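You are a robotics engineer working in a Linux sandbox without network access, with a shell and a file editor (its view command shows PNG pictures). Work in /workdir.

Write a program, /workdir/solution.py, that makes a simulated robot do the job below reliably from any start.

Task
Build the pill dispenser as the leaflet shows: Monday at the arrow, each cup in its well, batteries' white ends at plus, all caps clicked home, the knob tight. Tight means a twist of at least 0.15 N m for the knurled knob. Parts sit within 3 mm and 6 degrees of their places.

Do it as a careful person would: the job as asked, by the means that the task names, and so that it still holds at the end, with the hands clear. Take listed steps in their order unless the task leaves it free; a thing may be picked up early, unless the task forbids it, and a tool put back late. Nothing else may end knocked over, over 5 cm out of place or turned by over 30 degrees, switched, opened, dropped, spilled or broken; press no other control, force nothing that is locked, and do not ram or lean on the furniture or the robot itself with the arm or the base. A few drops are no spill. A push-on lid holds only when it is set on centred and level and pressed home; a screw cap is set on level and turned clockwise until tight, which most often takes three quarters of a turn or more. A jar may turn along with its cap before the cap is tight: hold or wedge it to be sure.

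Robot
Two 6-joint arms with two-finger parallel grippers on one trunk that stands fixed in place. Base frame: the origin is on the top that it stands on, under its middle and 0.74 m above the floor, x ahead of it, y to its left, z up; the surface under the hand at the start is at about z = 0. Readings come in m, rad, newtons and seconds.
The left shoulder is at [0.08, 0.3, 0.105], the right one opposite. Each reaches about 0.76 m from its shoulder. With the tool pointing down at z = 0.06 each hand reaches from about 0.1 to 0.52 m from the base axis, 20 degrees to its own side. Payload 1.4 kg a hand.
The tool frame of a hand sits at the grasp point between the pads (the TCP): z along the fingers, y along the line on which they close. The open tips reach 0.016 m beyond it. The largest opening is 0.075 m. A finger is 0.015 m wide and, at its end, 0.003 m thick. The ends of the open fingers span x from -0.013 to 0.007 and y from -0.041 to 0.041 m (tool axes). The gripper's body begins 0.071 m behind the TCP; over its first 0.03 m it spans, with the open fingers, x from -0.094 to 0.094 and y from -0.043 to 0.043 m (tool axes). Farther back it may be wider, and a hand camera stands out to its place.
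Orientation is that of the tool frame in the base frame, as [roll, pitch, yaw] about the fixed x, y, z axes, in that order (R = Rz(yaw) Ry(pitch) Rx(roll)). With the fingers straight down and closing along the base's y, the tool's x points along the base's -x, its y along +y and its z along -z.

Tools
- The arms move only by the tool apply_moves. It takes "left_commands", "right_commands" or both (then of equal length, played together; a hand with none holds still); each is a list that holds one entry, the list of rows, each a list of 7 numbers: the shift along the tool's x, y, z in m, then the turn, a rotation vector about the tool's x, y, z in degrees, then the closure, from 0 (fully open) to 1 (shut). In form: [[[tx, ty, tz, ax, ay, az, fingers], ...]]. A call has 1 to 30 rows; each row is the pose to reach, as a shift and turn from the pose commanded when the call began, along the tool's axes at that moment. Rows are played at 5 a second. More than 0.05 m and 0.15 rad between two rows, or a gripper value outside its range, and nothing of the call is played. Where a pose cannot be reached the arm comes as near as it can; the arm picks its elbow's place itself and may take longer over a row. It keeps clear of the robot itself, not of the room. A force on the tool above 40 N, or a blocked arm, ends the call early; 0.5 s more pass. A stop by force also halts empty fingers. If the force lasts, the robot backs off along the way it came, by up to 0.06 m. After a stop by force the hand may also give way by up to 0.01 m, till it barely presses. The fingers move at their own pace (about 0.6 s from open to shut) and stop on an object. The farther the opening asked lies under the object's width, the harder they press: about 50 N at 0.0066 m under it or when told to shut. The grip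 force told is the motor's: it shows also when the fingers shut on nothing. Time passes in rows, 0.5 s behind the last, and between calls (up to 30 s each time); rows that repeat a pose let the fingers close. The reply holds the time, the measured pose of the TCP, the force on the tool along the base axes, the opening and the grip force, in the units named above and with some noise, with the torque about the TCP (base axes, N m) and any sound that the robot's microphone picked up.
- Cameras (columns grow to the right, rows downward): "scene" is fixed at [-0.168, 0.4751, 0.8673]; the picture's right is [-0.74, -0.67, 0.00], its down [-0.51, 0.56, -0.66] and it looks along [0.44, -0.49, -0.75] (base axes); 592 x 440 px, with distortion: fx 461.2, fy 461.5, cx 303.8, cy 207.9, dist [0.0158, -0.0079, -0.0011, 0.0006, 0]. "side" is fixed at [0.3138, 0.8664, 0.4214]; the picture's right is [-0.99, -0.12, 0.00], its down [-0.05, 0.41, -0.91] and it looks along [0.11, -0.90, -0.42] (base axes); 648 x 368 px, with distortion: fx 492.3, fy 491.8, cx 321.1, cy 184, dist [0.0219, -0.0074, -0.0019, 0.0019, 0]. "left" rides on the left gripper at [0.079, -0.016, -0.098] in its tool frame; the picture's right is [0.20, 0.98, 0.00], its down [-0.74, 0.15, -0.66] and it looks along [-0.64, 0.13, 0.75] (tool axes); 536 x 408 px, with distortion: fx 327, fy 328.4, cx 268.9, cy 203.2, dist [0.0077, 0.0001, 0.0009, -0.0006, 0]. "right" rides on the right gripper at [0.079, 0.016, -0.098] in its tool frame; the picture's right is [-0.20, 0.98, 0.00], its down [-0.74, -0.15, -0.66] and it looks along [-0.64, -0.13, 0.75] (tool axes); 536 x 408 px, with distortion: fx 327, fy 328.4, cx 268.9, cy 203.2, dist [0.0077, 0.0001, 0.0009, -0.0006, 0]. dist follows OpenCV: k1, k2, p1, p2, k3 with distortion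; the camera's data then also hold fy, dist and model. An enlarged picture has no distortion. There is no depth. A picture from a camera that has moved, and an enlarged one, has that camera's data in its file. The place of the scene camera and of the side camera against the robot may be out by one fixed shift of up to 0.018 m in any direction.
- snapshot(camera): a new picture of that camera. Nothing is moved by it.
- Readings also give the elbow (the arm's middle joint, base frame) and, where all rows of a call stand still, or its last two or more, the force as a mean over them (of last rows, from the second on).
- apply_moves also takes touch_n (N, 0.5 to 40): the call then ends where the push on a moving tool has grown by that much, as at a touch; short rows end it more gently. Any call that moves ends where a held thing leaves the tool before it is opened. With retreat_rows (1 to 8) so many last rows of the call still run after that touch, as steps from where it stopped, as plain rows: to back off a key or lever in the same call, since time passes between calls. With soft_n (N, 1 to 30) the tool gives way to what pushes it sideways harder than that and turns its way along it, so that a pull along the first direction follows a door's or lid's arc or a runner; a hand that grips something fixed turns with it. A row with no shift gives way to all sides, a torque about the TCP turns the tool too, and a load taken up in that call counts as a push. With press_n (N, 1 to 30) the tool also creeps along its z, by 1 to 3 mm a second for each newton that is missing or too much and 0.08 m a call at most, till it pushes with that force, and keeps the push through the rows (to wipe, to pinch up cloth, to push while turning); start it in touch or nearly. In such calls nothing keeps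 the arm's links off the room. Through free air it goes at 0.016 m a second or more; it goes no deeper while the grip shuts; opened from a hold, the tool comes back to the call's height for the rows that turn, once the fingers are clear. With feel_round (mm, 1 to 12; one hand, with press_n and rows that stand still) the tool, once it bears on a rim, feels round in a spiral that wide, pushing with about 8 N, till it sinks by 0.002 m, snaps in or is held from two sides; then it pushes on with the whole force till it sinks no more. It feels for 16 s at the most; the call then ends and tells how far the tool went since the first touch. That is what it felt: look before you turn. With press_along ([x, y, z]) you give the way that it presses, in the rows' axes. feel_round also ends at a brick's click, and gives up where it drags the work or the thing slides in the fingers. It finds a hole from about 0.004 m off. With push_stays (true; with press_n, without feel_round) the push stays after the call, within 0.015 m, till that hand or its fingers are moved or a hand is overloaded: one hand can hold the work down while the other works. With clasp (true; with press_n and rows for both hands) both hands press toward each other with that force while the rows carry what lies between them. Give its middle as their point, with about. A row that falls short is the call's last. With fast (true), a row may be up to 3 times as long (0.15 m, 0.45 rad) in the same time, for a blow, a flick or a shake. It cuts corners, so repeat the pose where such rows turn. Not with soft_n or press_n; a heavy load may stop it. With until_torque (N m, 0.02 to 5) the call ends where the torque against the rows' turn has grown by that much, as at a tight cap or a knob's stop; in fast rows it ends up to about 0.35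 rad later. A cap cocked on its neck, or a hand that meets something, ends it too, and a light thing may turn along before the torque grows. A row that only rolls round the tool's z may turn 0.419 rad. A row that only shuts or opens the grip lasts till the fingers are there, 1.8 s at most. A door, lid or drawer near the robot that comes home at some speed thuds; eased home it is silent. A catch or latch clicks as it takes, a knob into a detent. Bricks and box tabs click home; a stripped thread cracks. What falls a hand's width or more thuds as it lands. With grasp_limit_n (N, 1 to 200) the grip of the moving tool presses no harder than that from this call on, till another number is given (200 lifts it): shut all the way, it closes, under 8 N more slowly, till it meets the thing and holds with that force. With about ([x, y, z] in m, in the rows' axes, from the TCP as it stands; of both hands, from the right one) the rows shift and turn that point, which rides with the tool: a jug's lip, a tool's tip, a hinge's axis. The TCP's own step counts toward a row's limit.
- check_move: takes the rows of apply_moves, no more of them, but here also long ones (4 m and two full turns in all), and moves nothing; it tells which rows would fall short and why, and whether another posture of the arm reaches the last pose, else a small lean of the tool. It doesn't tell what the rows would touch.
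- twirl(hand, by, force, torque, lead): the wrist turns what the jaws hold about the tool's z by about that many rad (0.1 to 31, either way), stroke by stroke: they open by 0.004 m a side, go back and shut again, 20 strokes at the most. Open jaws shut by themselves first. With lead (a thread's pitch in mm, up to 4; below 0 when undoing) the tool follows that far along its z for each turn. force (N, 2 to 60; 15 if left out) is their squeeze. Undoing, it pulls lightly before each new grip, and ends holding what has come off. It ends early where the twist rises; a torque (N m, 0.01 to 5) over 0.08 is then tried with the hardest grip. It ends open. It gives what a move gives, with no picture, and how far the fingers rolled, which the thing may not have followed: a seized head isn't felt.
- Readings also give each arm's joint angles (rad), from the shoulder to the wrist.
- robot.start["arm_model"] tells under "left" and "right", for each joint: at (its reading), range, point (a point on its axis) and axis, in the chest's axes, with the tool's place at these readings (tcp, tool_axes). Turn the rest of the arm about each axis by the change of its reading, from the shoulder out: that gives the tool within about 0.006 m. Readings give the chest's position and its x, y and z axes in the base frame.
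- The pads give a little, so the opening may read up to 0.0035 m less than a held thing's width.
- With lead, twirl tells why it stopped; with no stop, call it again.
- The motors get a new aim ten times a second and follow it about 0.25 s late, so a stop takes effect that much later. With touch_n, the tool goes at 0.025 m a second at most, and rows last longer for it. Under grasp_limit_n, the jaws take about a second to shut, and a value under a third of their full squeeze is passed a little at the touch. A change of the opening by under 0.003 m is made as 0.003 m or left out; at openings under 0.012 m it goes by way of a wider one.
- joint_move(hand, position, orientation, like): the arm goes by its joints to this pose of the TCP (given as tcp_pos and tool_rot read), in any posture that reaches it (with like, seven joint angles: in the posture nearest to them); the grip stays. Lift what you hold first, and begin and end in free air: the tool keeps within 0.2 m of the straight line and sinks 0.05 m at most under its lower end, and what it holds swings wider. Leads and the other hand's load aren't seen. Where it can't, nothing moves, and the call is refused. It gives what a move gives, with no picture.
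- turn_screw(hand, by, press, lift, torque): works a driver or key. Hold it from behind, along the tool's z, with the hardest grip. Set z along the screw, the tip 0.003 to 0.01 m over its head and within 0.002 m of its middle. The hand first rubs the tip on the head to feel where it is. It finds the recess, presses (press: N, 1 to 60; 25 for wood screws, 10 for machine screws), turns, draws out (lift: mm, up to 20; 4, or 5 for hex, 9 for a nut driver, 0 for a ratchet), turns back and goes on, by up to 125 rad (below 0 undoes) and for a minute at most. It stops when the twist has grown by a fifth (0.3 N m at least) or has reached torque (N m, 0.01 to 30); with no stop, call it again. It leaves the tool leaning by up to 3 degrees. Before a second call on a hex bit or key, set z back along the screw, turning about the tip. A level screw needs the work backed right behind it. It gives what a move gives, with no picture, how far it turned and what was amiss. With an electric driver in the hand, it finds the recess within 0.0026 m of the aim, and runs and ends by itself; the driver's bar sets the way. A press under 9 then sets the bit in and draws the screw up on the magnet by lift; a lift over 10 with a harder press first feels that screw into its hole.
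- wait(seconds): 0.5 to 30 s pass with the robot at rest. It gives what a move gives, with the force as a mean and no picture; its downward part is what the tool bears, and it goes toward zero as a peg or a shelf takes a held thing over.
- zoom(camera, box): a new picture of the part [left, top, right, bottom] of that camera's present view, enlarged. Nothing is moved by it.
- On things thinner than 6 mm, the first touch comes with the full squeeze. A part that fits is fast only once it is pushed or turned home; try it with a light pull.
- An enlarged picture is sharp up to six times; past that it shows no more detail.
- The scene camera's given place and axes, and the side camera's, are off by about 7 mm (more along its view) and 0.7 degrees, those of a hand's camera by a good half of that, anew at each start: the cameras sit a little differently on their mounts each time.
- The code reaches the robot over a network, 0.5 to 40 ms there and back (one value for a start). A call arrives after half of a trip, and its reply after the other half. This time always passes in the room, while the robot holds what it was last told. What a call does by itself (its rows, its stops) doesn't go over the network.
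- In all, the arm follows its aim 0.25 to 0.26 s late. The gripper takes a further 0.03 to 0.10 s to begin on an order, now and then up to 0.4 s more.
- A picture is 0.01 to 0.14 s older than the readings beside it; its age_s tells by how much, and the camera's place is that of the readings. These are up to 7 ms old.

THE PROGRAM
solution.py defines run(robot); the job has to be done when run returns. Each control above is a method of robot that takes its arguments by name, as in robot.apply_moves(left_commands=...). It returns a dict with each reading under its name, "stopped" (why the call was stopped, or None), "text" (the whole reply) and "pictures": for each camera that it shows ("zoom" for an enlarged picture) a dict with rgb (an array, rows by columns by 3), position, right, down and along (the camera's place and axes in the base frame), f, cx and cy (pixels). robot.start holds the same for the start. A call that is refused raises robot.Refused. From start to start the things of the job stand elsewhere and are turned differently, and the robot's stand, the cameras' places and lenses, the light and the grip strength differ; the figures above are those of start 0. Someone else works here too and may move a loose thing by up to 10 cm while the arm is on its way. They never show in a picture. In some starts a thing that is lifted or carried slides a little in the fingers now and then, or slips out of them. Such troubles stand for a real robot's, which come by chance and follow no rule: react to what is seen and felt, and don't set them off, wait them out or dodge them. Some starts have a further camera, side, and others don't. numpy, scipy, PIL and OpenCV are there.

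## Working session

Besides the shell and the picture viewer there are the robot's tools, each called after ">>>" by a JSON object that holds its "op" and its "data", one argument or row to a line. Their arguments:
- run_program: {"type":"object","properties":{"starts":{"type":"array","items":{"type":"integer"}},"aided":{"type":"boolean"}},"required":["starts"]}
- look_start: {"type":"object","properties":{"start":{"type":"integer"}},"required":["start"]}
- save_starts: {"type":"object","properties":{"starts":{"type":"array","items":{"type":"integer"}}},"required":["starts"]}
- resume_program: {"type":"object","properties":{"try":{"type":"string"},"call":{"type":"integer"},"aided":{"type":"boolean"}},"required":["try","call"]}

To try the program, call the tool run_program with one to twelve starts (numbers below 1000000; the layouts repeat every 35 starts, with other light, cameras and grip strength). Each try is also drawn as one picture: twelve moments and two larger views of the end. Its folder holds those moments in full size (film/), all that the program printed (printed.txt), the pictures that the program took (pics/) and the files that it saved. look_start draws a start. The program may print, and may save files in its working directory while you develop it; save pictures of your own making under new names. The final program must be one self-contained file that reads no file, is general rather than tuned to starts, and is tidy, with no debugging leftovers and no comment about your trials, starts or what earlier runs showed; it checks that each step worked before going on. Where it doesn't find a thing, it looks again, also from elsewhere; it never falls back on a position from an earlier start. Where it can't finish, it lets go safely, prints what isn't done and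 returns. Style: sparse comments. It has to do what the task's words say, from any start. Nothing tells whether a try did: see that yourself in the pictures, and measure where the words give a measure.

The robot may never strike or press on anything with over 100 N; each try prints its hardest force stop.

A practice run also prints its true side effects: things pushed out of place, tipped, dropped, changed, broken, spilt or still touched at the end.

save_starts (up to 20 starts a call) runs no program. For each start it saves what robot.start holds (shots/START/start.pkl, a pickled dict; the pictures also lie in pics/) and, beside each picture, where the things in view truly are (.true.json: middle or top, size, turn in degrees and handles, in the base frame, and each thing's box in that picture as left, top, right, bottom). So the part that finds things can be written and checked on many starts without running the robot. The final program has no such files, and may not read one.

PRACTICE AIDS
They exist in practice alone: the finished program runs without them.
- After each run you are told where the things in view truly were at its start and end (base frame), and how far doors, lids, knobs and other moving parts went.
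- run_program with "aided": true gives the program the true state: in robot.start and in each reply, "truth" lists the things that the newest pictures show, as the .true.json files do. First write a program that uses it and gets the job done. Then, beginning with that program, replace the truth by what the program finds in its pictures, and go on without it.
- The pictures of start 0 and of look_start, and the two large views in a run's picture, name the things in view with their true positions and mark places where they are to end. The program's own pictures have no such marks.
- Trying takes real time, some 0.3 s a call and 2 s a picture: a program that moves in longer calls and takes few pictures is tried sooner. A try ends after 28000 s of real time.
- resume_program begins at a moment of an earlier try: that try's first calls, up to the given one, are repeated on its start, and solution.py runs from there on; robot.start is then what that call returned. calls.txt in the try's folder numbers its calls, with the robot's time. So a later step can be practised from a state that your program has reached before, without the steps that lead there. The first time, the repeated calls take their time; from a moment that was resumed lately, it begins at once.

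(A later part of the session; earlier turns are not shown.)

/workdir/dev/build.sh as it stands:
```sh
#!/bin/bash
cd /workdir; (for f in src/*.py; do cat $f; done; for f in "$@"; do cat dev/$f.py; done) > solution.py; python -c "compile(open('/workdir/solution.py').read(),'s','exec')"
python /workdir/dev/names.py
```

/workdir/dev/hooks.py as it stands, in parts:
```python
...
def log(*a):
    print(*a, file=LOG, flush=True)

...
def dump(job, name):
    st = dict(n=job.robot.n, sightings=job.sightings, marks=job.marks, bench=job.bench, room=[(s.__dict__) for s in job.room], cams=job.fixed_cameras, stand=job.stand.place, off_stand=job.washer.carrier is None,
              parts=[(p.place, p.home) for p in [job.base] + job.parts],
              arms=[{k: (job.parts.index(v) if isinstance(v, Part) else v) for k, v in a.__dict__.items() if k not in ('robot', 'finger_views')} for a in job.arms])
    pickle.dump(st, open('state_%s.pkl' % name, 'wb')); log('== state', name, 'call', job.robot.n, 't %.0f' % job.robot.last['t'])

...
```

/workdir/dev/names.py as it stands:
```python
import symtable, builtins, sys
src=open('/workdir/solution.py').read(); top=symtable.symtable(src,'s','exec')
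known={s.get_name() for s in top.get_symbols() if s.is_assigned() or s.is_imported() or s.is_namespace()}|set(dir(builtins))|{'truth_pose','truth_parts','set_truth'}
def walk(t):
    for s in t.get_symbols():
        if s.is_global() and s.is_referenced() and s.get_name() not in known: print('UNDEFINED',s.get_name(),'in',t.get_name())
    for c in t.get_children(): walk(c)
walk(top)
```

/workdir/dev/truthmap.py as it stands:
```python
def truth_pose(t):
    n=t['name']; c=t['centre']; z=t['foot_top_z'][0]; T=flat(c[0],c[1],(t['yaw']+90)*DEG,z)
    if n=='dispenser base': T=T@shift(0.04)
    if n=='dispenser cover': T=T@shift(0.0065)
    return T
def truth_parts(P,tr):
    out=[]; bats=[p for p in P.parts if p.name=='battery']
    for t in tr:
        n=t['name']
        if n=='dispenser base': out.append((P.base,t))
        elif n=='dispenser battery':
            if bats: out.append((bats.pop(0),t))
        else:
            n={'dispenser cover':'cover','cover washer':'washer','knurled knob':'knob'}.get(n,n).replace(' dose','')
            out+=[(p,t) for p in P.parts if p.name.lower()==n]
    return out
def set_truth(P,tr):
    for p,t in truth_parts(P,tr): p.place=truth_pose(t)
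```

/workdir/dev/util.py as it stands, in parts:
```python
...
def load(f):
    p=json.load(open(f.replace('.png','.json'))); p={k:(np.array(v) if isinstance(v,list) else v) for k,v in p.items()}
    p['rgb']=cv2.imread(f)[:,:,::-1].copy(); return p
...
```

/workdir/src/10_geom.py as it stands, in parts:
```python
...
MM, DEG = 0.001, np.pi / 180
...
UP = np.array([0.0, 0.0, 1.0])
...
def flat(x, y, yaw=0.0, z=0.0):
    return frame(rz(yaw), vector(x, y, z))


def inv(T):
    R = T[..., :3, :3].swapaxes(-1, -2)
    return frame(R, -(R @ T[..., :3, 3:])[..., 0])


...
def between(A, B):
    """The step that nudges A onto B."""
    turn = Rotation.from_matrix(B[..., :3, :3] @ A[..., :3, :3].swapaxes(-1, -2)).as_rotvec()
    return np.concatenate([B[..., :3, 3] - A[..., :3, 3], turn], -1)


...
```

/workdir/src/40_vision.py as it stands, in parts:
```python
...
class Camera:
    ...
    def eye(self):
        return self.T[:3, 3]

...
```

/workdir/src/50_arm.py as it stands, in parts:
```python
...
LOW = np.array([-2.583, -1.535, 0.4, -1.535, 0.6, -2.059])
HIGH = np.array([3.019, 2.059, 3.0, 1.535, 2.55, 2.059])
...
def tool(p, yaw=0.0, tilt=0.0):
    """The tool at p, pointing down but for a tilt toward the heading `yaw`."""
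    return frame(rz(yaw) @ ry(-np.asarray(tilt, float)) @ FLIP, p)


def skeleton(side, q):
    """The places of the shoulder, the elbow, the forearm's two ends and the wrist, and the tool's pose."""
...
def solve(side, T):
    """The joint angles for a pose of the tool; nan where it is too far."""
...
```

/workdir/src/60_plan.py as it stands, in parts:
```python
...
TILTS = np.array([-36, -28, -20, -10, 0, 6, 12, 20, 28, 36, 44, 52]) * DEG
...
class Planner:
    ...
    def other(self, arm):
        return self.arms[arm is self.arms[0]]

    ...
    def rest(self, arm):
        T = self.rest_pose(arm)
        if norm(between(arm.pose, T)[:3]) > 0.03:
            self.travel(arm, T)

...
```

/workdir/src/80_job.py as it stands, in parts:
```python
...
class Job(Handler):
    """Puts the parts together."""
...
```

```bash
cd /workdir; for s in 0 5 6 13; do echo ==== $s; grep -B5 "^!! Trouble('stopped" runs/024_start$s/log.txt | head -14 | cut -c1-330; done
```

```text
==== 0
  556 refit Saturday cup 0.76 n 115 [ -1.0  -0.9   0.2 |  0.0 -0.0  -0.0]
  done TRUE [ -0.5  -0.7  -0.2 |  0.0  0.0 108.0]
== state 9 call 556 t 631
## Friday cup right tilt -20 final True call 556 t 631 real 1245 cpu 101
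   [557 apply_moves] right hand out of reach, approached as far as the arm can: row 16 (row 16: the arm would meet the robot's body; short by 0.014 m and 0.07 rad) | stops so far: 1 | stopped in row 17 (right hand): the arm was blocked (arm near the robot's body); the commanded pose is now the measured one
!! Trouble('stopped on the way') persist>fit_in>fetch>g>grasp>travel call 557
## Friday cup right tilt -20 final True call 557 t 636 real 1250 cpu 102
   [558 apply_moves] right hand out of reach, approached as far as the arm can: row 2 (row 2: the arm would meet the robot's body; short by 0.018 m and 0.105 rad) | stops so far: 1
!! Trouble('stopped on the way') persist>fit_in>fetch>g>grasp>travel call 558
## Friday cup right tilt -20 final True call 558 t 638 real 1253 cpu 103
   [559 apply_moves] right hand out of reach, approached as far as the arm can: row 1 (row 1: the arm would meet the robot's body; short by 0.021 m and 0.122 rad) | stops so far: 1
!! Trouble('stopped on the way') persist>fit_in>fetch>g>grasp>travel call 559
## Friday cup right tilt -20 final True call 559 t 640 real 1257 cpu 104
   [560 apply_moves] right hand out of reach, approached as far as the arm can: row 1 (row 1: the arm would meet the robot's body; short by 0.022 m and 0.122 rad) | stops so far: 1
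==== 5
  325 refit Wednesday cup 0.79 n 94 [ -0.8   1.7   0.1 |  0.0  0.0   0.0]
  done TRUE [  0.3   1.0  -0.2 |  0.0  0.0  63.0]
== state 5 call 325 t 434
## Tuesday cup right tilt -10 final True call 325 t 434 real 878 cpu 67
   [326 apply_moves] right hand out of reach, approached as far as the arm can: row 9 (row 9: the arm would meet the robot's body; short by 0.003 m and 0.017 rad) | stops so far: 1 | stopped in row 10 (right hand): the arm was blocked (arm near the robot's body); the commanded pose is now the measured one
!! Trouble('stopped on the way') persist>fit_in>fetch>g>grasp>travel call 326
## Tuesday cup right tilt -10 final True call 326 t 438 real 884 cpu 68
   [327 apply_moves] right hand out of reach, approached as far as the arm can: row 2 (row 2: the arm would meet the robot's body; short by 0.01 m and 0.052 rad) | stops so far: 1
!! Trouble('stopped on the way') persist>fit_in>fetch>g>grasp>travel call 327
## Tuesday cup right tilt -10 final True call 327 t 441 real 888 cpu 70
   [328 apply_moves] right hand out of reach, approached as far as the arm can: row 1 (row 1: the arm would meet the robot's body; short by 0.014 m and 0.07 rad) | stops so far: 1
!! Trouble('stopped on the way') persist>fit_in>fetch>g>grasp>travel call 328
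## Tuesday cup right tilt -10 final True call 328 t 443 real 892 cpu 71
   [329 apply_moves] right hand out of reach, approached as far as the arm can: row 1 (row 1: the arm would meet the robot's body; short by 0.014 m and 0.07 rad) | stops so far: 1
==== 6
   [171 apply_moves] left hand out of reach, approached as far as the arm can: row 2 (row 2: the arm would meet the robot's body; short by 0.008 m and 0.0 rad)
  171 lower False to 20.0 [  0.9  -2.1  65.2 | -0.4 -0.0  -0.0] [ 0.9 -0.6  1.8]
!! Trouble('something is in the way') persist>fit_in>fetch>g>grasp>approach call 171
## alarm lens left tilt -10 final True call 171 t 323 real 600 cpu 68
   [172 apply_moves] left hand out of reach, approached as far as the arm can: row 21 (row 21: the arm would meet the robot's body; short by 0.01 m and 0.175 rad)
!! Trouble('stopped on the way') persist>fit_in>fetch>g>grasp>travel call 172
## alarm lens left tilt -10 final True call 172 t 331 real 613 cpu 71
   [173 apply_moves] left hand out of reach, approached as far as the arm can: row 1 (row 1: the arm would meet the robot's body; short by 0.006 m and 0.087 rad)
!! Trouble('stopped on the way') persist>fit_in>fetch>g>grasp>travel call 173
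## alarm lens left tilt -10 final True call 173 t 333 real 617 cpu 73
   [174 apply_moves] left hand out of reach, approached as far as the arm can: row 1 (row 1: the arm would meet the robot's body; short by 0.006 m and 0.087 rad)
!! Trouble('stopped on the way') persist>fit_in>fetch>g>grasp>travel call 174
## alarm lens left tilt -10 final True call 174 t 335 real 621 cpu 74
   [175 apply_moves] left hand out of reach, approached as far as the arm can: row 1 (row 1: the arm would meet the robot's body; short by 0.006 m and 0.087 rad)
==== 13
   [350 apply_moves] right hand out of reach, approached as far as the arm can: row 1 (row 1: the arm would meet the robot's body; short by 0.005 m and 0.0 rad)
  350 lower False to 20.0 [  1.7  -0.5  48.6 |  0.1 -0.2  -0.1] [ 0.5 -0.2  2.2]
!! Trouble('something is in the way') persist>fit_in>fetch>g>grasp>approach call 350
## Tuesday cup right tilt 0 final True call 350 t 452 real 908 cpu 86
   [351 apply_moves] right hand out of reach, approached as far as the arm can: row 1 (row 1: the arm would meet the robot's body; short by 0.005 m and 0.0 rad)
!! Trouble('stopped on the way') persist>fit_in>fetch>g>grasp>travel call 351
```

```bash
cd /workdir; for s in 1 2 13; do echo ==== $s; grep -B4 "^!! Trouble('something" runs/024_start$s/log.txt | head -17 | cut -c1-300; done
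```

```text
==== 1
## alarm lens left tilt 6 final True call 222 t 401 real 761 cpu 106
  224 refit alarm lens 0.80 n 84 [  2.7   0.2   1.2 | -0.0  0.1  -0.0]
   [226 apply_moves] left hand out of reach, approached as far as the arm can: row 2 (row 2: the arm would meet the robot's body; short by 0.01 m and 0.0 rad)
  226 lower False to 20.0 [ -1.1  -0.8  54.7 | -0.2  0.2  -0.2] [ 1.2 -0.2  2.9]
!! Trouble('something is in the way') persist>fit_in>fetch>g>grasp>approach call 226
## alarm lens left tilt 6 final True call 228 t 410 real 773 cpu 107
  230 refit alarm lens 0.78 n 84 [  0.1   0.0   1.2 | -0.0  0.1  -0.0]
   [232 apply_moves] left hand out of reach, approached as far as the arm can: row 2 (row 2: the arm would meet the robot's body; short by 0.015 m and 0.0 rad)
  232 lower False to 20.0 [ -1.7   0.1  56.5 |  0.1 -0.1   0.1] [ 0.5 -0.2  1.7]
!! Trouble('something is in the way') persist>fit_in>fetch>g>grasp>approach call 232
## alarm lens left tilt 6 final True call 232 t 413 real 781 cpu 107
  234 refit alarm lens 0.79 n 84 [  0.1  -0.5   1.2 | -0.0  0.1  -0.0]
   [236 apply_moves] left hand out of reach, approached as far as the arm can: row 2 (row 2: the arm would meet the robot's body; short by 0.012 m and 0.017 rad)
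  236 lower False to 20.0 [  0.2  -0.3  50.6 | -0.0  0.1   0.1] [1.6 1.8 0.6]
!! Trouble('something is in the way') persist>fit_in>fetch>g>grasp>approach call 236
## alarm lens left tilt 6 final True call 238 t 419 real 789 cpu 108
  240 refit alarm lens 0.78 n 83 [ -0.1   0.5   1.0 | -0.0  0.1  -0.0]
==== 2
  250 grip loose 0.50 n 163 [ -0.4  -0.1   0.1 | -0.1  0.6   0.4] gap 56.7
  250 refit base 0.71 n 710 [  1.4   1.0   1.3 |  0.1  0.2   0.1]
    seen rel [  2.2   0.1  80.7 |  0.1  0.7  -0.7] TRUE [ -3.0   2.0  80.0 |  0.0  0.0  -1.0]
  251 lower False to 20.0 [ -2.0   2.1  85.7 |  0.4 -0.3   0.0] [-2.6 -5.4 -2.6]
!! Trouble('something is in the way') persist>fit_in>insert>approach call 251
--
## Wednesday cup left tilt 20 final True call 323 t 415 real 885 cpu 77
  325 refit Wednesday cup 0.63 n 175 [ -0.5   0.4   1.2 | -0.0 -0.0  -0.0]
   [329 apply_moves] left hand out of reach, approached as far as the arm can: row 1 (row 1: the arm would meet the other arm; short by 0.013 m and 0.017 rad)
  329 lower False to 20.0 [ -1.0   2.0  23.8 |  0.1  0.1   0.2] [-3.2  8.9 -3.1]
!! Trouble('something is in the way') persist>fit_in>fetch>g>grasp>approach call 329
## Wednesday cup left tilt 20 final True call 331 t 424 real 899 cpu 78
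  333 refit Wednesday cup 0.63 n 186 [ -0.3   0.0   1.5 | -0.0  0.0  -0.0]
   [336 apply_moves] left hand out of reach, approached as far as the arm can: row 1 (row 1: the arm would meet the other arm; short by 0.005 m and 0.0 rad)
  336 lower False to 20.0 [  0.7  -3.7  32.2 | -1.0 -0.6  -0.2] [ 2.  -2.5  1.6]
!! Trouble('something is in the way') persist>fit_in>fetch>g>grasp>approach call 336
## Wednesday cup left tilt 20 final True call 338 t 430 real 909 cpu 78
==== 13
  261 grip loose 0.76 n 631 [  0.0  -0.0  -0.1 | -0.0  0.1  -0.0] gap 27.5
  261 refit base 0.00 n 0 [  0.0   0.0   0.0 |  0.0  0.0   0.0]
    seen rel [ -4.7   0.4  84.8 |  0.3  0.4  -0.3] TRUE [ -6.0  -3.0  84.6 |  0.0  0.0  -1.0]
  263 lower False to 21.8 [ -0.5  -2.8  69.8 | -1.1 -0.7  -0.2] [ 4.3 -5.   5.4]
!! Trouble('something is in the way') persist>fit_in>insert>approach call 263
--
## Tuesday cup right tilt 0 final True call 331 t 437 real 883 cpu 85
  333 refit Tuesday cup 0.72 n 124 [  1.5  -0.9  -0.2 | -0.1  0.0   0.0]
   [335 apply_moves] right hand out of reach, approached as far as the arm can: row 1 (row 1: the arm would meet the robot's body; short by 0.01 m and 0.0 rad)
  335 lower False to 20.0 [  0.7   0.1  51.2 |  0.1 -0.2   0.1] [ 1.8 -0.4  2. ]
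!! Trouble('something is in the way') persist>fit_in>fetch>g>grasp>approach call 335
## Tuesday cup right tilt 0 final True call 335 t 442 real 890 cpu 85
  337 refit Tuesday cup 0.72 n 124 [ -0.3  -0.1  -0.1 | -0.1  0.0   0.0]
   [339 apply_moves] right hand out of reach, approached as far as the arm can: row 1 (row 1: the arm would meet the robot's body; short by 0.013 m and 0.0 rad)
  339 lower False to 20.0 [ -0.3   0.4  51.1 |  0.1  0.5  -0.3] [-0.2  1.2 -1.8]
!! Trouble('something is in the way') persist>fit_in>fetch>g>grasp>approach call 339
## Tuesday cup right tilt 0 final True call 339 t 445 real 895 cpu 86
```

```bash
cd /workdir; cat dev/fake.py | head -60; cat dev/x11.py; grep -h "check_move" -r runs/*/log.txt | head -5 | cut -c1-400; ls runs; df -h /workdir | tail -1
```

```text
"""Kinematic stand-in: checks grips, views and routes on all layouts."""
exec(open('/workdir/dev/lib.py').read())
exec(open('/workdir/dev/truthmap.py').read())
BEN=pickle.load(open('/workdir/dev/benches.pkl','rb'))
class R: pass
class FFit:
    def __init__(s,T): s.T,s.score,s.count=T,0.9,100
    def seen(s,v): return 0.9
class FView: pass
def fplay(arm,path,gap=None,**o):
    arm.rows=getattr(arm,'rows',0)+len(path); arm.calls=getattr(arm,'calls',0)+1
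    arm.q=np.array(path[-1]); arm.command=arm.reading=skeleton(arm.side,arm.q)[1]; arm.cut_short='until_torque' in o
    if gap is not None: arm.gap=gap if gap>0 else arm.expect
def fview(arm,points=None):
    v=FView(); v.hand=arm.pose; v.picture=None; return v
Arm.play=fplay; Arm.view=fview; Arm.find_fingers=lambda a,p:None; Arm.view_of=lambda a,p:fview(a); Arm.push=lambda a,f:setattr(a,'clicks',a.clicks+1)
class Fake(Job):
    def refit(s,arm,views,part,guess,*a): return FFit(guess)
    def shut(s,arm,part): arm.gap=part.width-MM
    def inspect(s,part): s.look_at(part)
    def note_trouble(s,e): pass
    def refit_grip(s,arm,views,*a): return FFit(arm.pose@arm.grip)
    def relocate(s,arm,view,part,reach): return FFit(part.pose)
    def note(s,*a): return True
    def without_arms(s,v): return v
    def height_over(s,*a): return 0
def make(s,cls=None):
    r=R(); r.start=start_of(s); P=(cls or Fake)(r); set_truth(P,truth_of(s))
    for a in P.arms: a.lag=a.lag*0
    P.bench=flat(0.473 if s in(15,18) else 0.523,np.round((BEN[s]+0.01)/0.05)*0.05-0.01); P.room=MOUNTINGS+placed(BENCH,P.bench)
    for p in P.parts:
        if p.place is None:
            c=[flat(x,P.bench[1,3]+y) for x,y in((0.5,0.42),(0.42,0.42),(0.4,0.35),(0.3,0.3))] if p.name=='knob' else [flat(0.45,P.bench[1,3]-0.17,0,0.012)]
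            p.place=max(c,key=lambda T:distance_to(P.obstacles(),T[None,:3,3],0.06)[0])
    P.stand.place=levelled(P.washer.place)
    return P
if __name__=='__main__':
  import traceback
  for s in map(int,sys.argv[1:]) if len(sys.argv)>1 else range(35):
    P=make(s); out=[]; t0=time.time()
    def attempt(name,f):
        try: f()
        except Trouble as e:
            tb=[x.name for x in traceback.extract_tb(sys.exc_info()[2])][2:]
            out.append('%s: %s %s'%(name,e,'>'.join(tb)))
            pickle.dump((s,[(a.q,a.gap,None if a.load is None else P.parts.index(a.load),a.grip) for a in P.arms],[(p.place,p.home) for p in P.parts],getattr(P,'last_route',None)),open('/tmp/fail_%d_%s.pkl'%(s,name.replace(' ','')),'wb'))
            for a in P.arms:
                a.load=None; fplay(a,[a.joints_for(P.rest_pose(a))])
    _route=P.route
    def route(arm,goal,gap,*a): P.last_route=(P.arms.index(arm),goal,gap); return _route(arm,goal,gap,*a)
    P.route=route
    for a in P.arms: attempt('cal'+a.hand[0],lambda:P.calibrate(a,P.base,6))
    for p in P.parts:
        attempt(p.name[:7],lambda:(P.fit_in(p),p is P.knob and P.tighten(p))); p.place,p.home,p.carrier=p.seat,True,None
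    print(s,'%.0fs'%(time.time()-t0),'rows',sum(a.rows for a in P.arms),'calls',sum(a.calls for a in P.arms),'; '.join(out),flush=True)

def run(robot):
    robot = Spy(robot); job = Job(robot)
    undump(job, '/workdir/runs/020_start12/state_knob.pkl'); [a.take(robot.start) for a in job.arms]
    arm = job.arms[0]; arm.command = arm.reading; part = job.knob; arm.load = None; arm.closure = 1 - arm.gap / OPEN
    seat = job.base.pose @ part.seat @ shift(z=-0.0007); seat = seat @ flat(0, 0, yaw_of(inv(seat) @ arm.pose @ arm.grip) + 63 * DEG)
    around = lambda T, turns: seat @ flat(0, 0, turns) @ inv(seat) @ T
    middle = seat @ shift(z=0.002) @ inv(arm.grip)
    try:
      for k in range(4):
        arm.follow(around(middle, np.linspace(-63, 63, 21) * DEG), free=True); arm.glide(around(middle, 63 * DEG), free=True)
        arm.play([arm.q], 0, grasp_limit_n=25); log('gap', arm.gap)
        last = 63
        for turn in range(57, -64, -6):
            arm.follow(around(middle, np.array([last - 3, turn]) * DEG), force=3); last = turn
            lagged = wrap(yaw_of(inv(around(middle, turn * DEG)) @ arm.pose)) / DEG
            log(k, turn, 'lag %.1f' % lagged, (arm.aim - arm.q) / DEG, force(job, arm), robot.last['left_torque'])
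            if lagged > 4: break
        arm.play([arm.q]); arm.set_gap(opening(part, 12 * MM))
        v = arm.view(); cv2.imwrite('tw_%d.jpg' % k, v.rgb[:, :, ::-1])
        log('   truth', [(t['name'], t['centre'], t['yaw']) for t in robot.truth if any(w in t['name'] for w in ('knob', 'base', 'washer'))])
        if lagged > 4 or abs([t['yaw'] for t in robot.truth if 'base' in t['name']][0] + 90) > 3: break
    except Exception: log(traceback.format_exc())
007_start17
007_start19
008_start12
008_start24
009_start12
017_start11
017_start18
017_start19
017_start26
017_start3
017_start4
017_start7
017_start9
018_start12
018_start19
018_start25
018_start3
019_start3
020_start12
021_start12
022_start0
022_start1
022_start10
022_start13
022_start14
022_start15
022_start16
022_start2
022_start20
022_start5
022_start6
022_start8
023_start19
024_start0
024_start1
024_start13
024_start15
024_start16
024_start2
024_start20
024_start5
024_start6
024_start8
/dev/vda        252G  3.2G   78G   4% /
```

```bash
cd /workdir; cat > dev/x12.py <<'EOF'

def run(robot):
    job = Job(robot); job.bench = flat(0.523, 0); rng = np.random.default_rng(1); data = []
    for arm in job.arms: job.rest(arm)
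    def check(arm, path, closure):
        poses = skeleton(arm.side, np.asarray(path))[1]
        steps = between(np.eye(4), inv(arm.command) @ poses) * np.repeat([1, 1 / DEG], 3)
        rows = np.c_[steps, np.full(len(steps), closure)].tolist()
        try: text = robot.check_move(**{arm.hand + '_commands': [rows]})['text']
        except robot.Refused as e: text = 'REFUSED ' + str(e)
        data.append(dict(side=arm.side, path=np.array(path), closure=closure, text=text, other=job.other(arm).q, kind=kind))
        if len(data) < 12: log(text)
    t0 = time.time()
    while time.time() - t0 < 420:
        arm = job.arms[rng.integers(2)]; kind = rng.choice(['own', 'own', 'own', 'other', 'pole'])
        foot = dict(own=arm.foot, other=job.other(arm).foot, pole=np.array([-0.01, 0, 0]))[kind]
        h = rng.uniform(-100, 100) * DEG if kind == 'own' else arm.side * rng.uniform(-20, 100) * DEG
        out = np.array([np.cos(h), np.sin(h), 0]); z = rng.uniform(0.012, 0.2)
        yaw, tilt = rng.uniform(-180, 180) * DEG, rng.choice(TILTS)
        r = np.linspace(0.27, 0.05, 26) if kind != 'own' else np.linspace(0.23, 0.06, 26)
        path = solve(arm.side, tool(foot + r[:, None] * out + UP * z, yaw, tilt))
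        ok = np.nan_to_num(np.minimum(path - LOW, HIGH - path).min(-1), nan=-1) > 0.01
        n = np.argmin(np.r_[ok, False])
        if n < 14: continue
        first = solve(arm.side, tool(foot + (r[0] + 0.02) * out + UP * (z + 0.04), yaw, tilt))
        if not np.isfinite(first).all(): first = path[0]
        check(arm, np.r_[np.linspace(arm.aim, first, 5)[1:], path[:n]], rng.choice([0, 0.3, 0.55]))
    pickle.dump(data, open('checks.pkl', 'wb')); log(len(data))
EOF
dev/build.sh hooks x12
```

```text
(no output)
```

>>> {"op": "run_program", "data": {
  "starts": [12],
  "aided": true
}}

```text
start 12: the program crashed; ended at 5 s after 2 calls; force stops 0; side effects: none; picture: runs/025_start12/film.png
truly, at the start (base frame, m): dispenser base middle [0.36, 0.12, 0.05], turned -90.0 degrees; monday dose cup middle [0.257, -0.16, 0.016], turned 179.0 degrees; tuesday dose cup middle [0.189, -0.035, 0.016], turned 132.0 degrees; wednesday dose cup middle [0.095, -0.056, 0.016], turned 127.0 degrees; thursday dose cup middle [0.356, -0.078, 0.016], turned -105.0 degrees; friday dose cup middle [0.302, -0.1, 0.016], turned -92.0 degrees; saturday dose cup middle [0.313, -0.162, 0.016], turned -101.0 degrees; sunday dose cup middle [0.319, -0.011, 0.016], turned -120.0 degrees; cup wheel middle [0.393, 0.354, 0.015], turned -173.0 degrees; dispenser cover middle [0.467, -0.248, 0.029], turned -21.0 degrees; cover washer middle [0.444, -0.064, 0.013], turned -88.0 degrees; dispenser battery middle [0.253, -0.04, 0.007], turned 56.0 degrees; dispenser battery middle [0.298, 0.535, 0.007], turned 42.0 degrees; battery hatch middle [0.125, 0.503, 0.011], turned 22.0 degrees; alarm lens middle [0.156, 0.392, 0.012], turned 89.0 degrees; window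 lid middle [0.134, 0.184, 0.012], turned 52.0 degrees
truly, at the end (base frame, m): dispenser base middle [0.36, 0.12, 0.05], turned -90.0 degrees; monday dose cup middle [0.257, -0.16, 0.016], turned 179.0 degrees; tuesday dose cup middle [0.189, -0.035, 0.016], turned 132.0 degrees; wednesday dose cup middle [0.095, -0.056, 0.016], turned 127.0 degrees; thursday dose cup middle [0.356, -0.078, 0.016], turned -105.0 degrees; friday dose cup middle [0.302, -0.1, 0.016], turned -92.0 degrees; saturday dose cup middle [0.313, -0.162, 0.016], turned -101.0 degrees; sunday dose cup middle [0.319, -0.011, 0.016], turned -120.0 degrees; cup wheel middle [0.393, 0.354, 0.015], turned -173.0 degrees; dispenser cover middle [0.467, -0.248, 0.029], turned -21.0 degrees; cover washer middle [0.444, -0.064, 0.013], turned -88.0 degrees; dispenser battery middle [0.253, -0.04, 0.007], turned 56.0 degrees; dispenser battery middle [0.298, 0.535, 0.007], turned 42.0 degrees; battery hatch middle [0.125, 0.503, 0.011], turned 22.0 degrees; alarm lens middle [0.156, 0.392, 0.012], turned 89.0 degrees; window lid middle [0.134, 0.184, 0.012], turned 52.0 degrees
Traceback (most recent call last):
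  File "solution.py", line 1787, in run
    for arm in job.arms: job.rest(arm)
                         ~~~~~~~~^^^^^
  File "solution.py", line 1054, in rest
    self.travel(arm, T)
    ~~~~~~~~~~~^^^^^^^^
  File "solution.py", line 1042, in travel
    raise Trouble('stopped on the way')
<run_path>.Trouble: stopped on the way
```

```bash
cd /workdir; cut -c1-600 runs/025_start12/calls.txt; cat runs/025_start12/log.txt; grep -n "rest" src/75_search.py
```

```text
1 3.0 s apply_moves
2 4.7 s apply_moves
170:                self.rest(arm)
```

```bash
cd /workdir; python - <<'EOF'
import pickle; print(pickle.load(open('dev/benches.pkl','rb')))
EOF
sed -i 's/job = Job(robot); job.bench = flat(0.523, 0);/job = Job(robot); job.find_bench(job.overview("scene"));/' dev/x12.py; dev/build.sh hooks x12
```

```text
{0: np.float64(-0.0636322268794002), 1: np.float64(0.12974962015987646), 2: np.float64(0.13950398988293738), 3: np.float64(-0.3596626905678601), 4: np.float64(0.13808701535490034), 5: np.float64(-0.22472473609102903), 6: np.float64(-0.055753946058506865), 7: np.float64(0.134451042966302), 8: np.float64(0.14819018104729698), 9: np.float64(-0.05106096988511728), 10: np.float64(0.04040976969484056), 11: np.float64(-0.3588001568008243), 12: np.float64(0.151044617076203), 13: np.float64(-0.06848629483866962), 14: np.float64(-0.16087700664038038), 15: np.float64(-0.3131249639544309), 16: np.float64(0.040399961234332454), 17: np.float64(-0.16437161516401108), 18: np.float64(-0.1140410344087538), 19: np.float64(0.1386585751715108), 20: np.float64(-0.011465315844406652), 21: np.float64(-0.1618845813150013), 22: np.float64(-0.05712309839614614), 23: np.float64(-0.06515605222156637), 24: np.float64(-0.16054188069136277), 25: np.float64(0.1460598963689766), 26: np.float64(-0.17256652887623794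), 27: np.float64(0.04001711409070278), 28: np.float64(0.1392218971799963), 29: np.float64(-0.06992225015121076), 30: np.float64(-0.1518770559955277), 31: np.float64(0.04131174258405445), 32: np.float64(0.04967954501781917), 33: np.float64(-0.25265844678519594), 34: np.float64(0.08580690236548574)}
```

>>> {"op": "run_program", "data": {
  "starts": [20],
  "aided": true
}}

```text
start 20: the program ran to its end; ended at 11 s after 883 calls; force stops 0; side effects: none; picture: runs/026_start20/film.png
truly, at the start (base frame, m): dispenser base middle [0.371, -0.019, 0.05], turned -92.0 degrees; monday dose cup middle [0.376, -0.247, 0.016], turned -122.0 degrees; tuesday dose cup middle [0.191, -0.252, 0.016], turned -81.0 degrees; wednesday dose cup middle [0.246, -0.462, 0.016], turned -161.0 degrees; thursday dose cup middle [0.284, -0.181, 0.016], turned -28.0 degrees; friday dose cup middle [0.101, -0.14, 0.016], turned -156.0 degrees; saturday dose cup middle [0.295, -0.314, 0.016], turned -47.0 degrees; sunday dose cup middle [0.179, -0.058, 0.016], turned -84.0 degrees; cup wheel middle [0.413, 0.201, 0.015], turned 80.0 degrees; dispenser cover middle [0.561, -0.372, 0.029], turned -36.0 degrees; cover washer middle [0.487, -0.15, 0.013], turned -89.0 degrees; dispenser battery middle [0.276, 0.161, 0.007], turned 122.0 degrees; dispenser battery middle [0.18, -0.121, 0.007], turned 93.0 degrees; battery hatch middle [0.284, 0.378, 0.011], turned 55.0 degrees; alarm lens middle [0.205, 0.214, 0.012], turned -26.0 degrees; window lid middle [0.448, 0.353, 0.012], turned 16.0 degrees
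truly, at the end (base frame, m): dispenser base middle [0.371, -0.019, 0.05], turned -92.0 degrees; monday dose cup middle [0.376, -0.247, 0.016], turned -122.0 degrees; tuesday dose cup middle [0.191, -0.252, 0.016], turned -81.0 degrees; wednesday dose cup middle [0.246, -0.462, 0.016], turned -161.0 degrees; thursday dose cup middle [0.284, -0.181, 0.016], turned -28.0 degrees; friday dose cup middle [0.101, -0.14, 0.016], turned -156.0 degrees; saturday dose cup middle [0.295, -0.314, 0.016], turned -47.0 degrees; sunday dose cup middle [0.179, -0.058, 0.016], turned -84.0 degrees; cup wheel middle [0.413, 0.201, 0.015], turned 80.0 degrees; dispenser cover middle [0.561, -0.372, 0.029], turned -36.0 degrees; cover washer middle [0.487, -0.15, 0.013], turned -89.0 degrees; dispenser battery middle [0.276, 0.161, 0.007], turned 122.0 degrees; dispenser battery middle [0.18, -0.121, 0.007], turned 93.0 degrees; battery hatch middle [0.284, 0.378, 0.011], turned 55.0 degrees; alarm lens middle [0.205, 0.214, 0.012], turned -26.0 degrees; window lid middle [0.448, 0.353, 0.012], turned 16.0 degrees
```

```bash
cd /workdir; cut -c1-700 runs/026_start20/log.txt | head -20; python - <<'EOF'
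import pickle,re,collections
d=pickle.load(open('/workdir/runs/026_start20/checks.pkl','rb'))
c=collections.Counter()
for e in d:
    c[(e['kind'],tuple(sorted(set(re.findall(r'rows? [\d ,to-]+: ([a-zA-Z][^;,.]*)',e['text'])))))]+=1
for k,v in c.most_common(20): print(v,k)
EOF
```

```text
left hand would fall short: row 17, 18, 19, 20, 21, 22, 23, 24, 25, 26, 27, 28, 29, 30 (row 17: the arm would meet the robot's body; short by 0.006 m and 0.0 rad; no clear posture reaches the last pose from here)
right hand would fall short: row 4, 25, 26, 27, 28, 29, 30 (row 4: joint 4 at its end (1 is at the shoulder); short by 0.111 m and 0.332 rad; no clear posture reaches the last pose from here)
left hand would fall short: row 23, 24, 25, 26, 27, 28, 29, 30 (row 23: the arm would meet the robot's body; short by 0.006 m and 0.0 rad; no clear posture reaches the last pose from here)
left hand would fall short: row 20, 21, 22 (row 20: the arm would meet the robot's body; short by 0.01 m and 0.0 rad; no clear posture reaches the last pose from here)
right hand would fall short: row 14, 15, 16, 17, 18, 19, 20, 21, 22, 23, 24, 25, 26, 27, 28, 29, 30 (row 14: the arm would meet the robot's body; short by 0.006 m and 0.0 rad; no clear posture reaches the last pose from here)
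every row is in reach
every row is in reach
right hand would fall short: row 18, 19, 20, 21, 22, 23, 24, 25, 26, 27, 28, 29, 30 (row 18: the arm would meet the robot's body; short by 0.01 m and 0.0 rad; no clear posture reaches the last pose from here)
right hand would fall short: row 19, 20, 21, 22, 23, 24, 25, 26, 27 (row 19: the arm would meet the robot's body; short by 0.004 m and 0.0 rad; no clear posture reaches the last pose from here)
every row is in reach
right hand would fall short: row 22, 23, 24, 25, 26, 27, 28, 29, 30 (row 22: the arm would meet the robot's body; short by 0.009 m and 0.0 rad; no clear posture reaches the last pose from here)
880
393 (np.str_('own'), ("the arm would meet the robot's body",))
119 (np.str_('pole'), ("the arm would meet the robot's body",))
117 (np.str_('own'), ())
53 (np.str_('own'), ('joint 6 at its end (1 is at the shoulder)',))
51 (np.str_('own'), ('joint 4 at its end (1 is at the shoulder)',))
32 (np.str_('pole'), ('joint 4 at its end (1 is at the shoulder)',))
22 (np.str_('other'), ("the arm would meet the robot's body",))
22 (np.str_('other'), ('the arm would meet the other arm',))
17 (np.str_('pole'), ('joint 6 at its end (1 is at the shoulder)',))
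15 (np.str_('other'), ('joint 6 at its end (1 is at the shoulder)',))
14 (np.str_('pole'), ())
12 (np.str_('other'), ('joint 4 at its end (1 is at the shoulder)',))
6 (np.str_('own'), ('joint 4',))
4 (np.str_('other'), ())
2 (np.str_('pole'), ('joint 4',))
1 (np.str_('other'), ('joint 4',))
```

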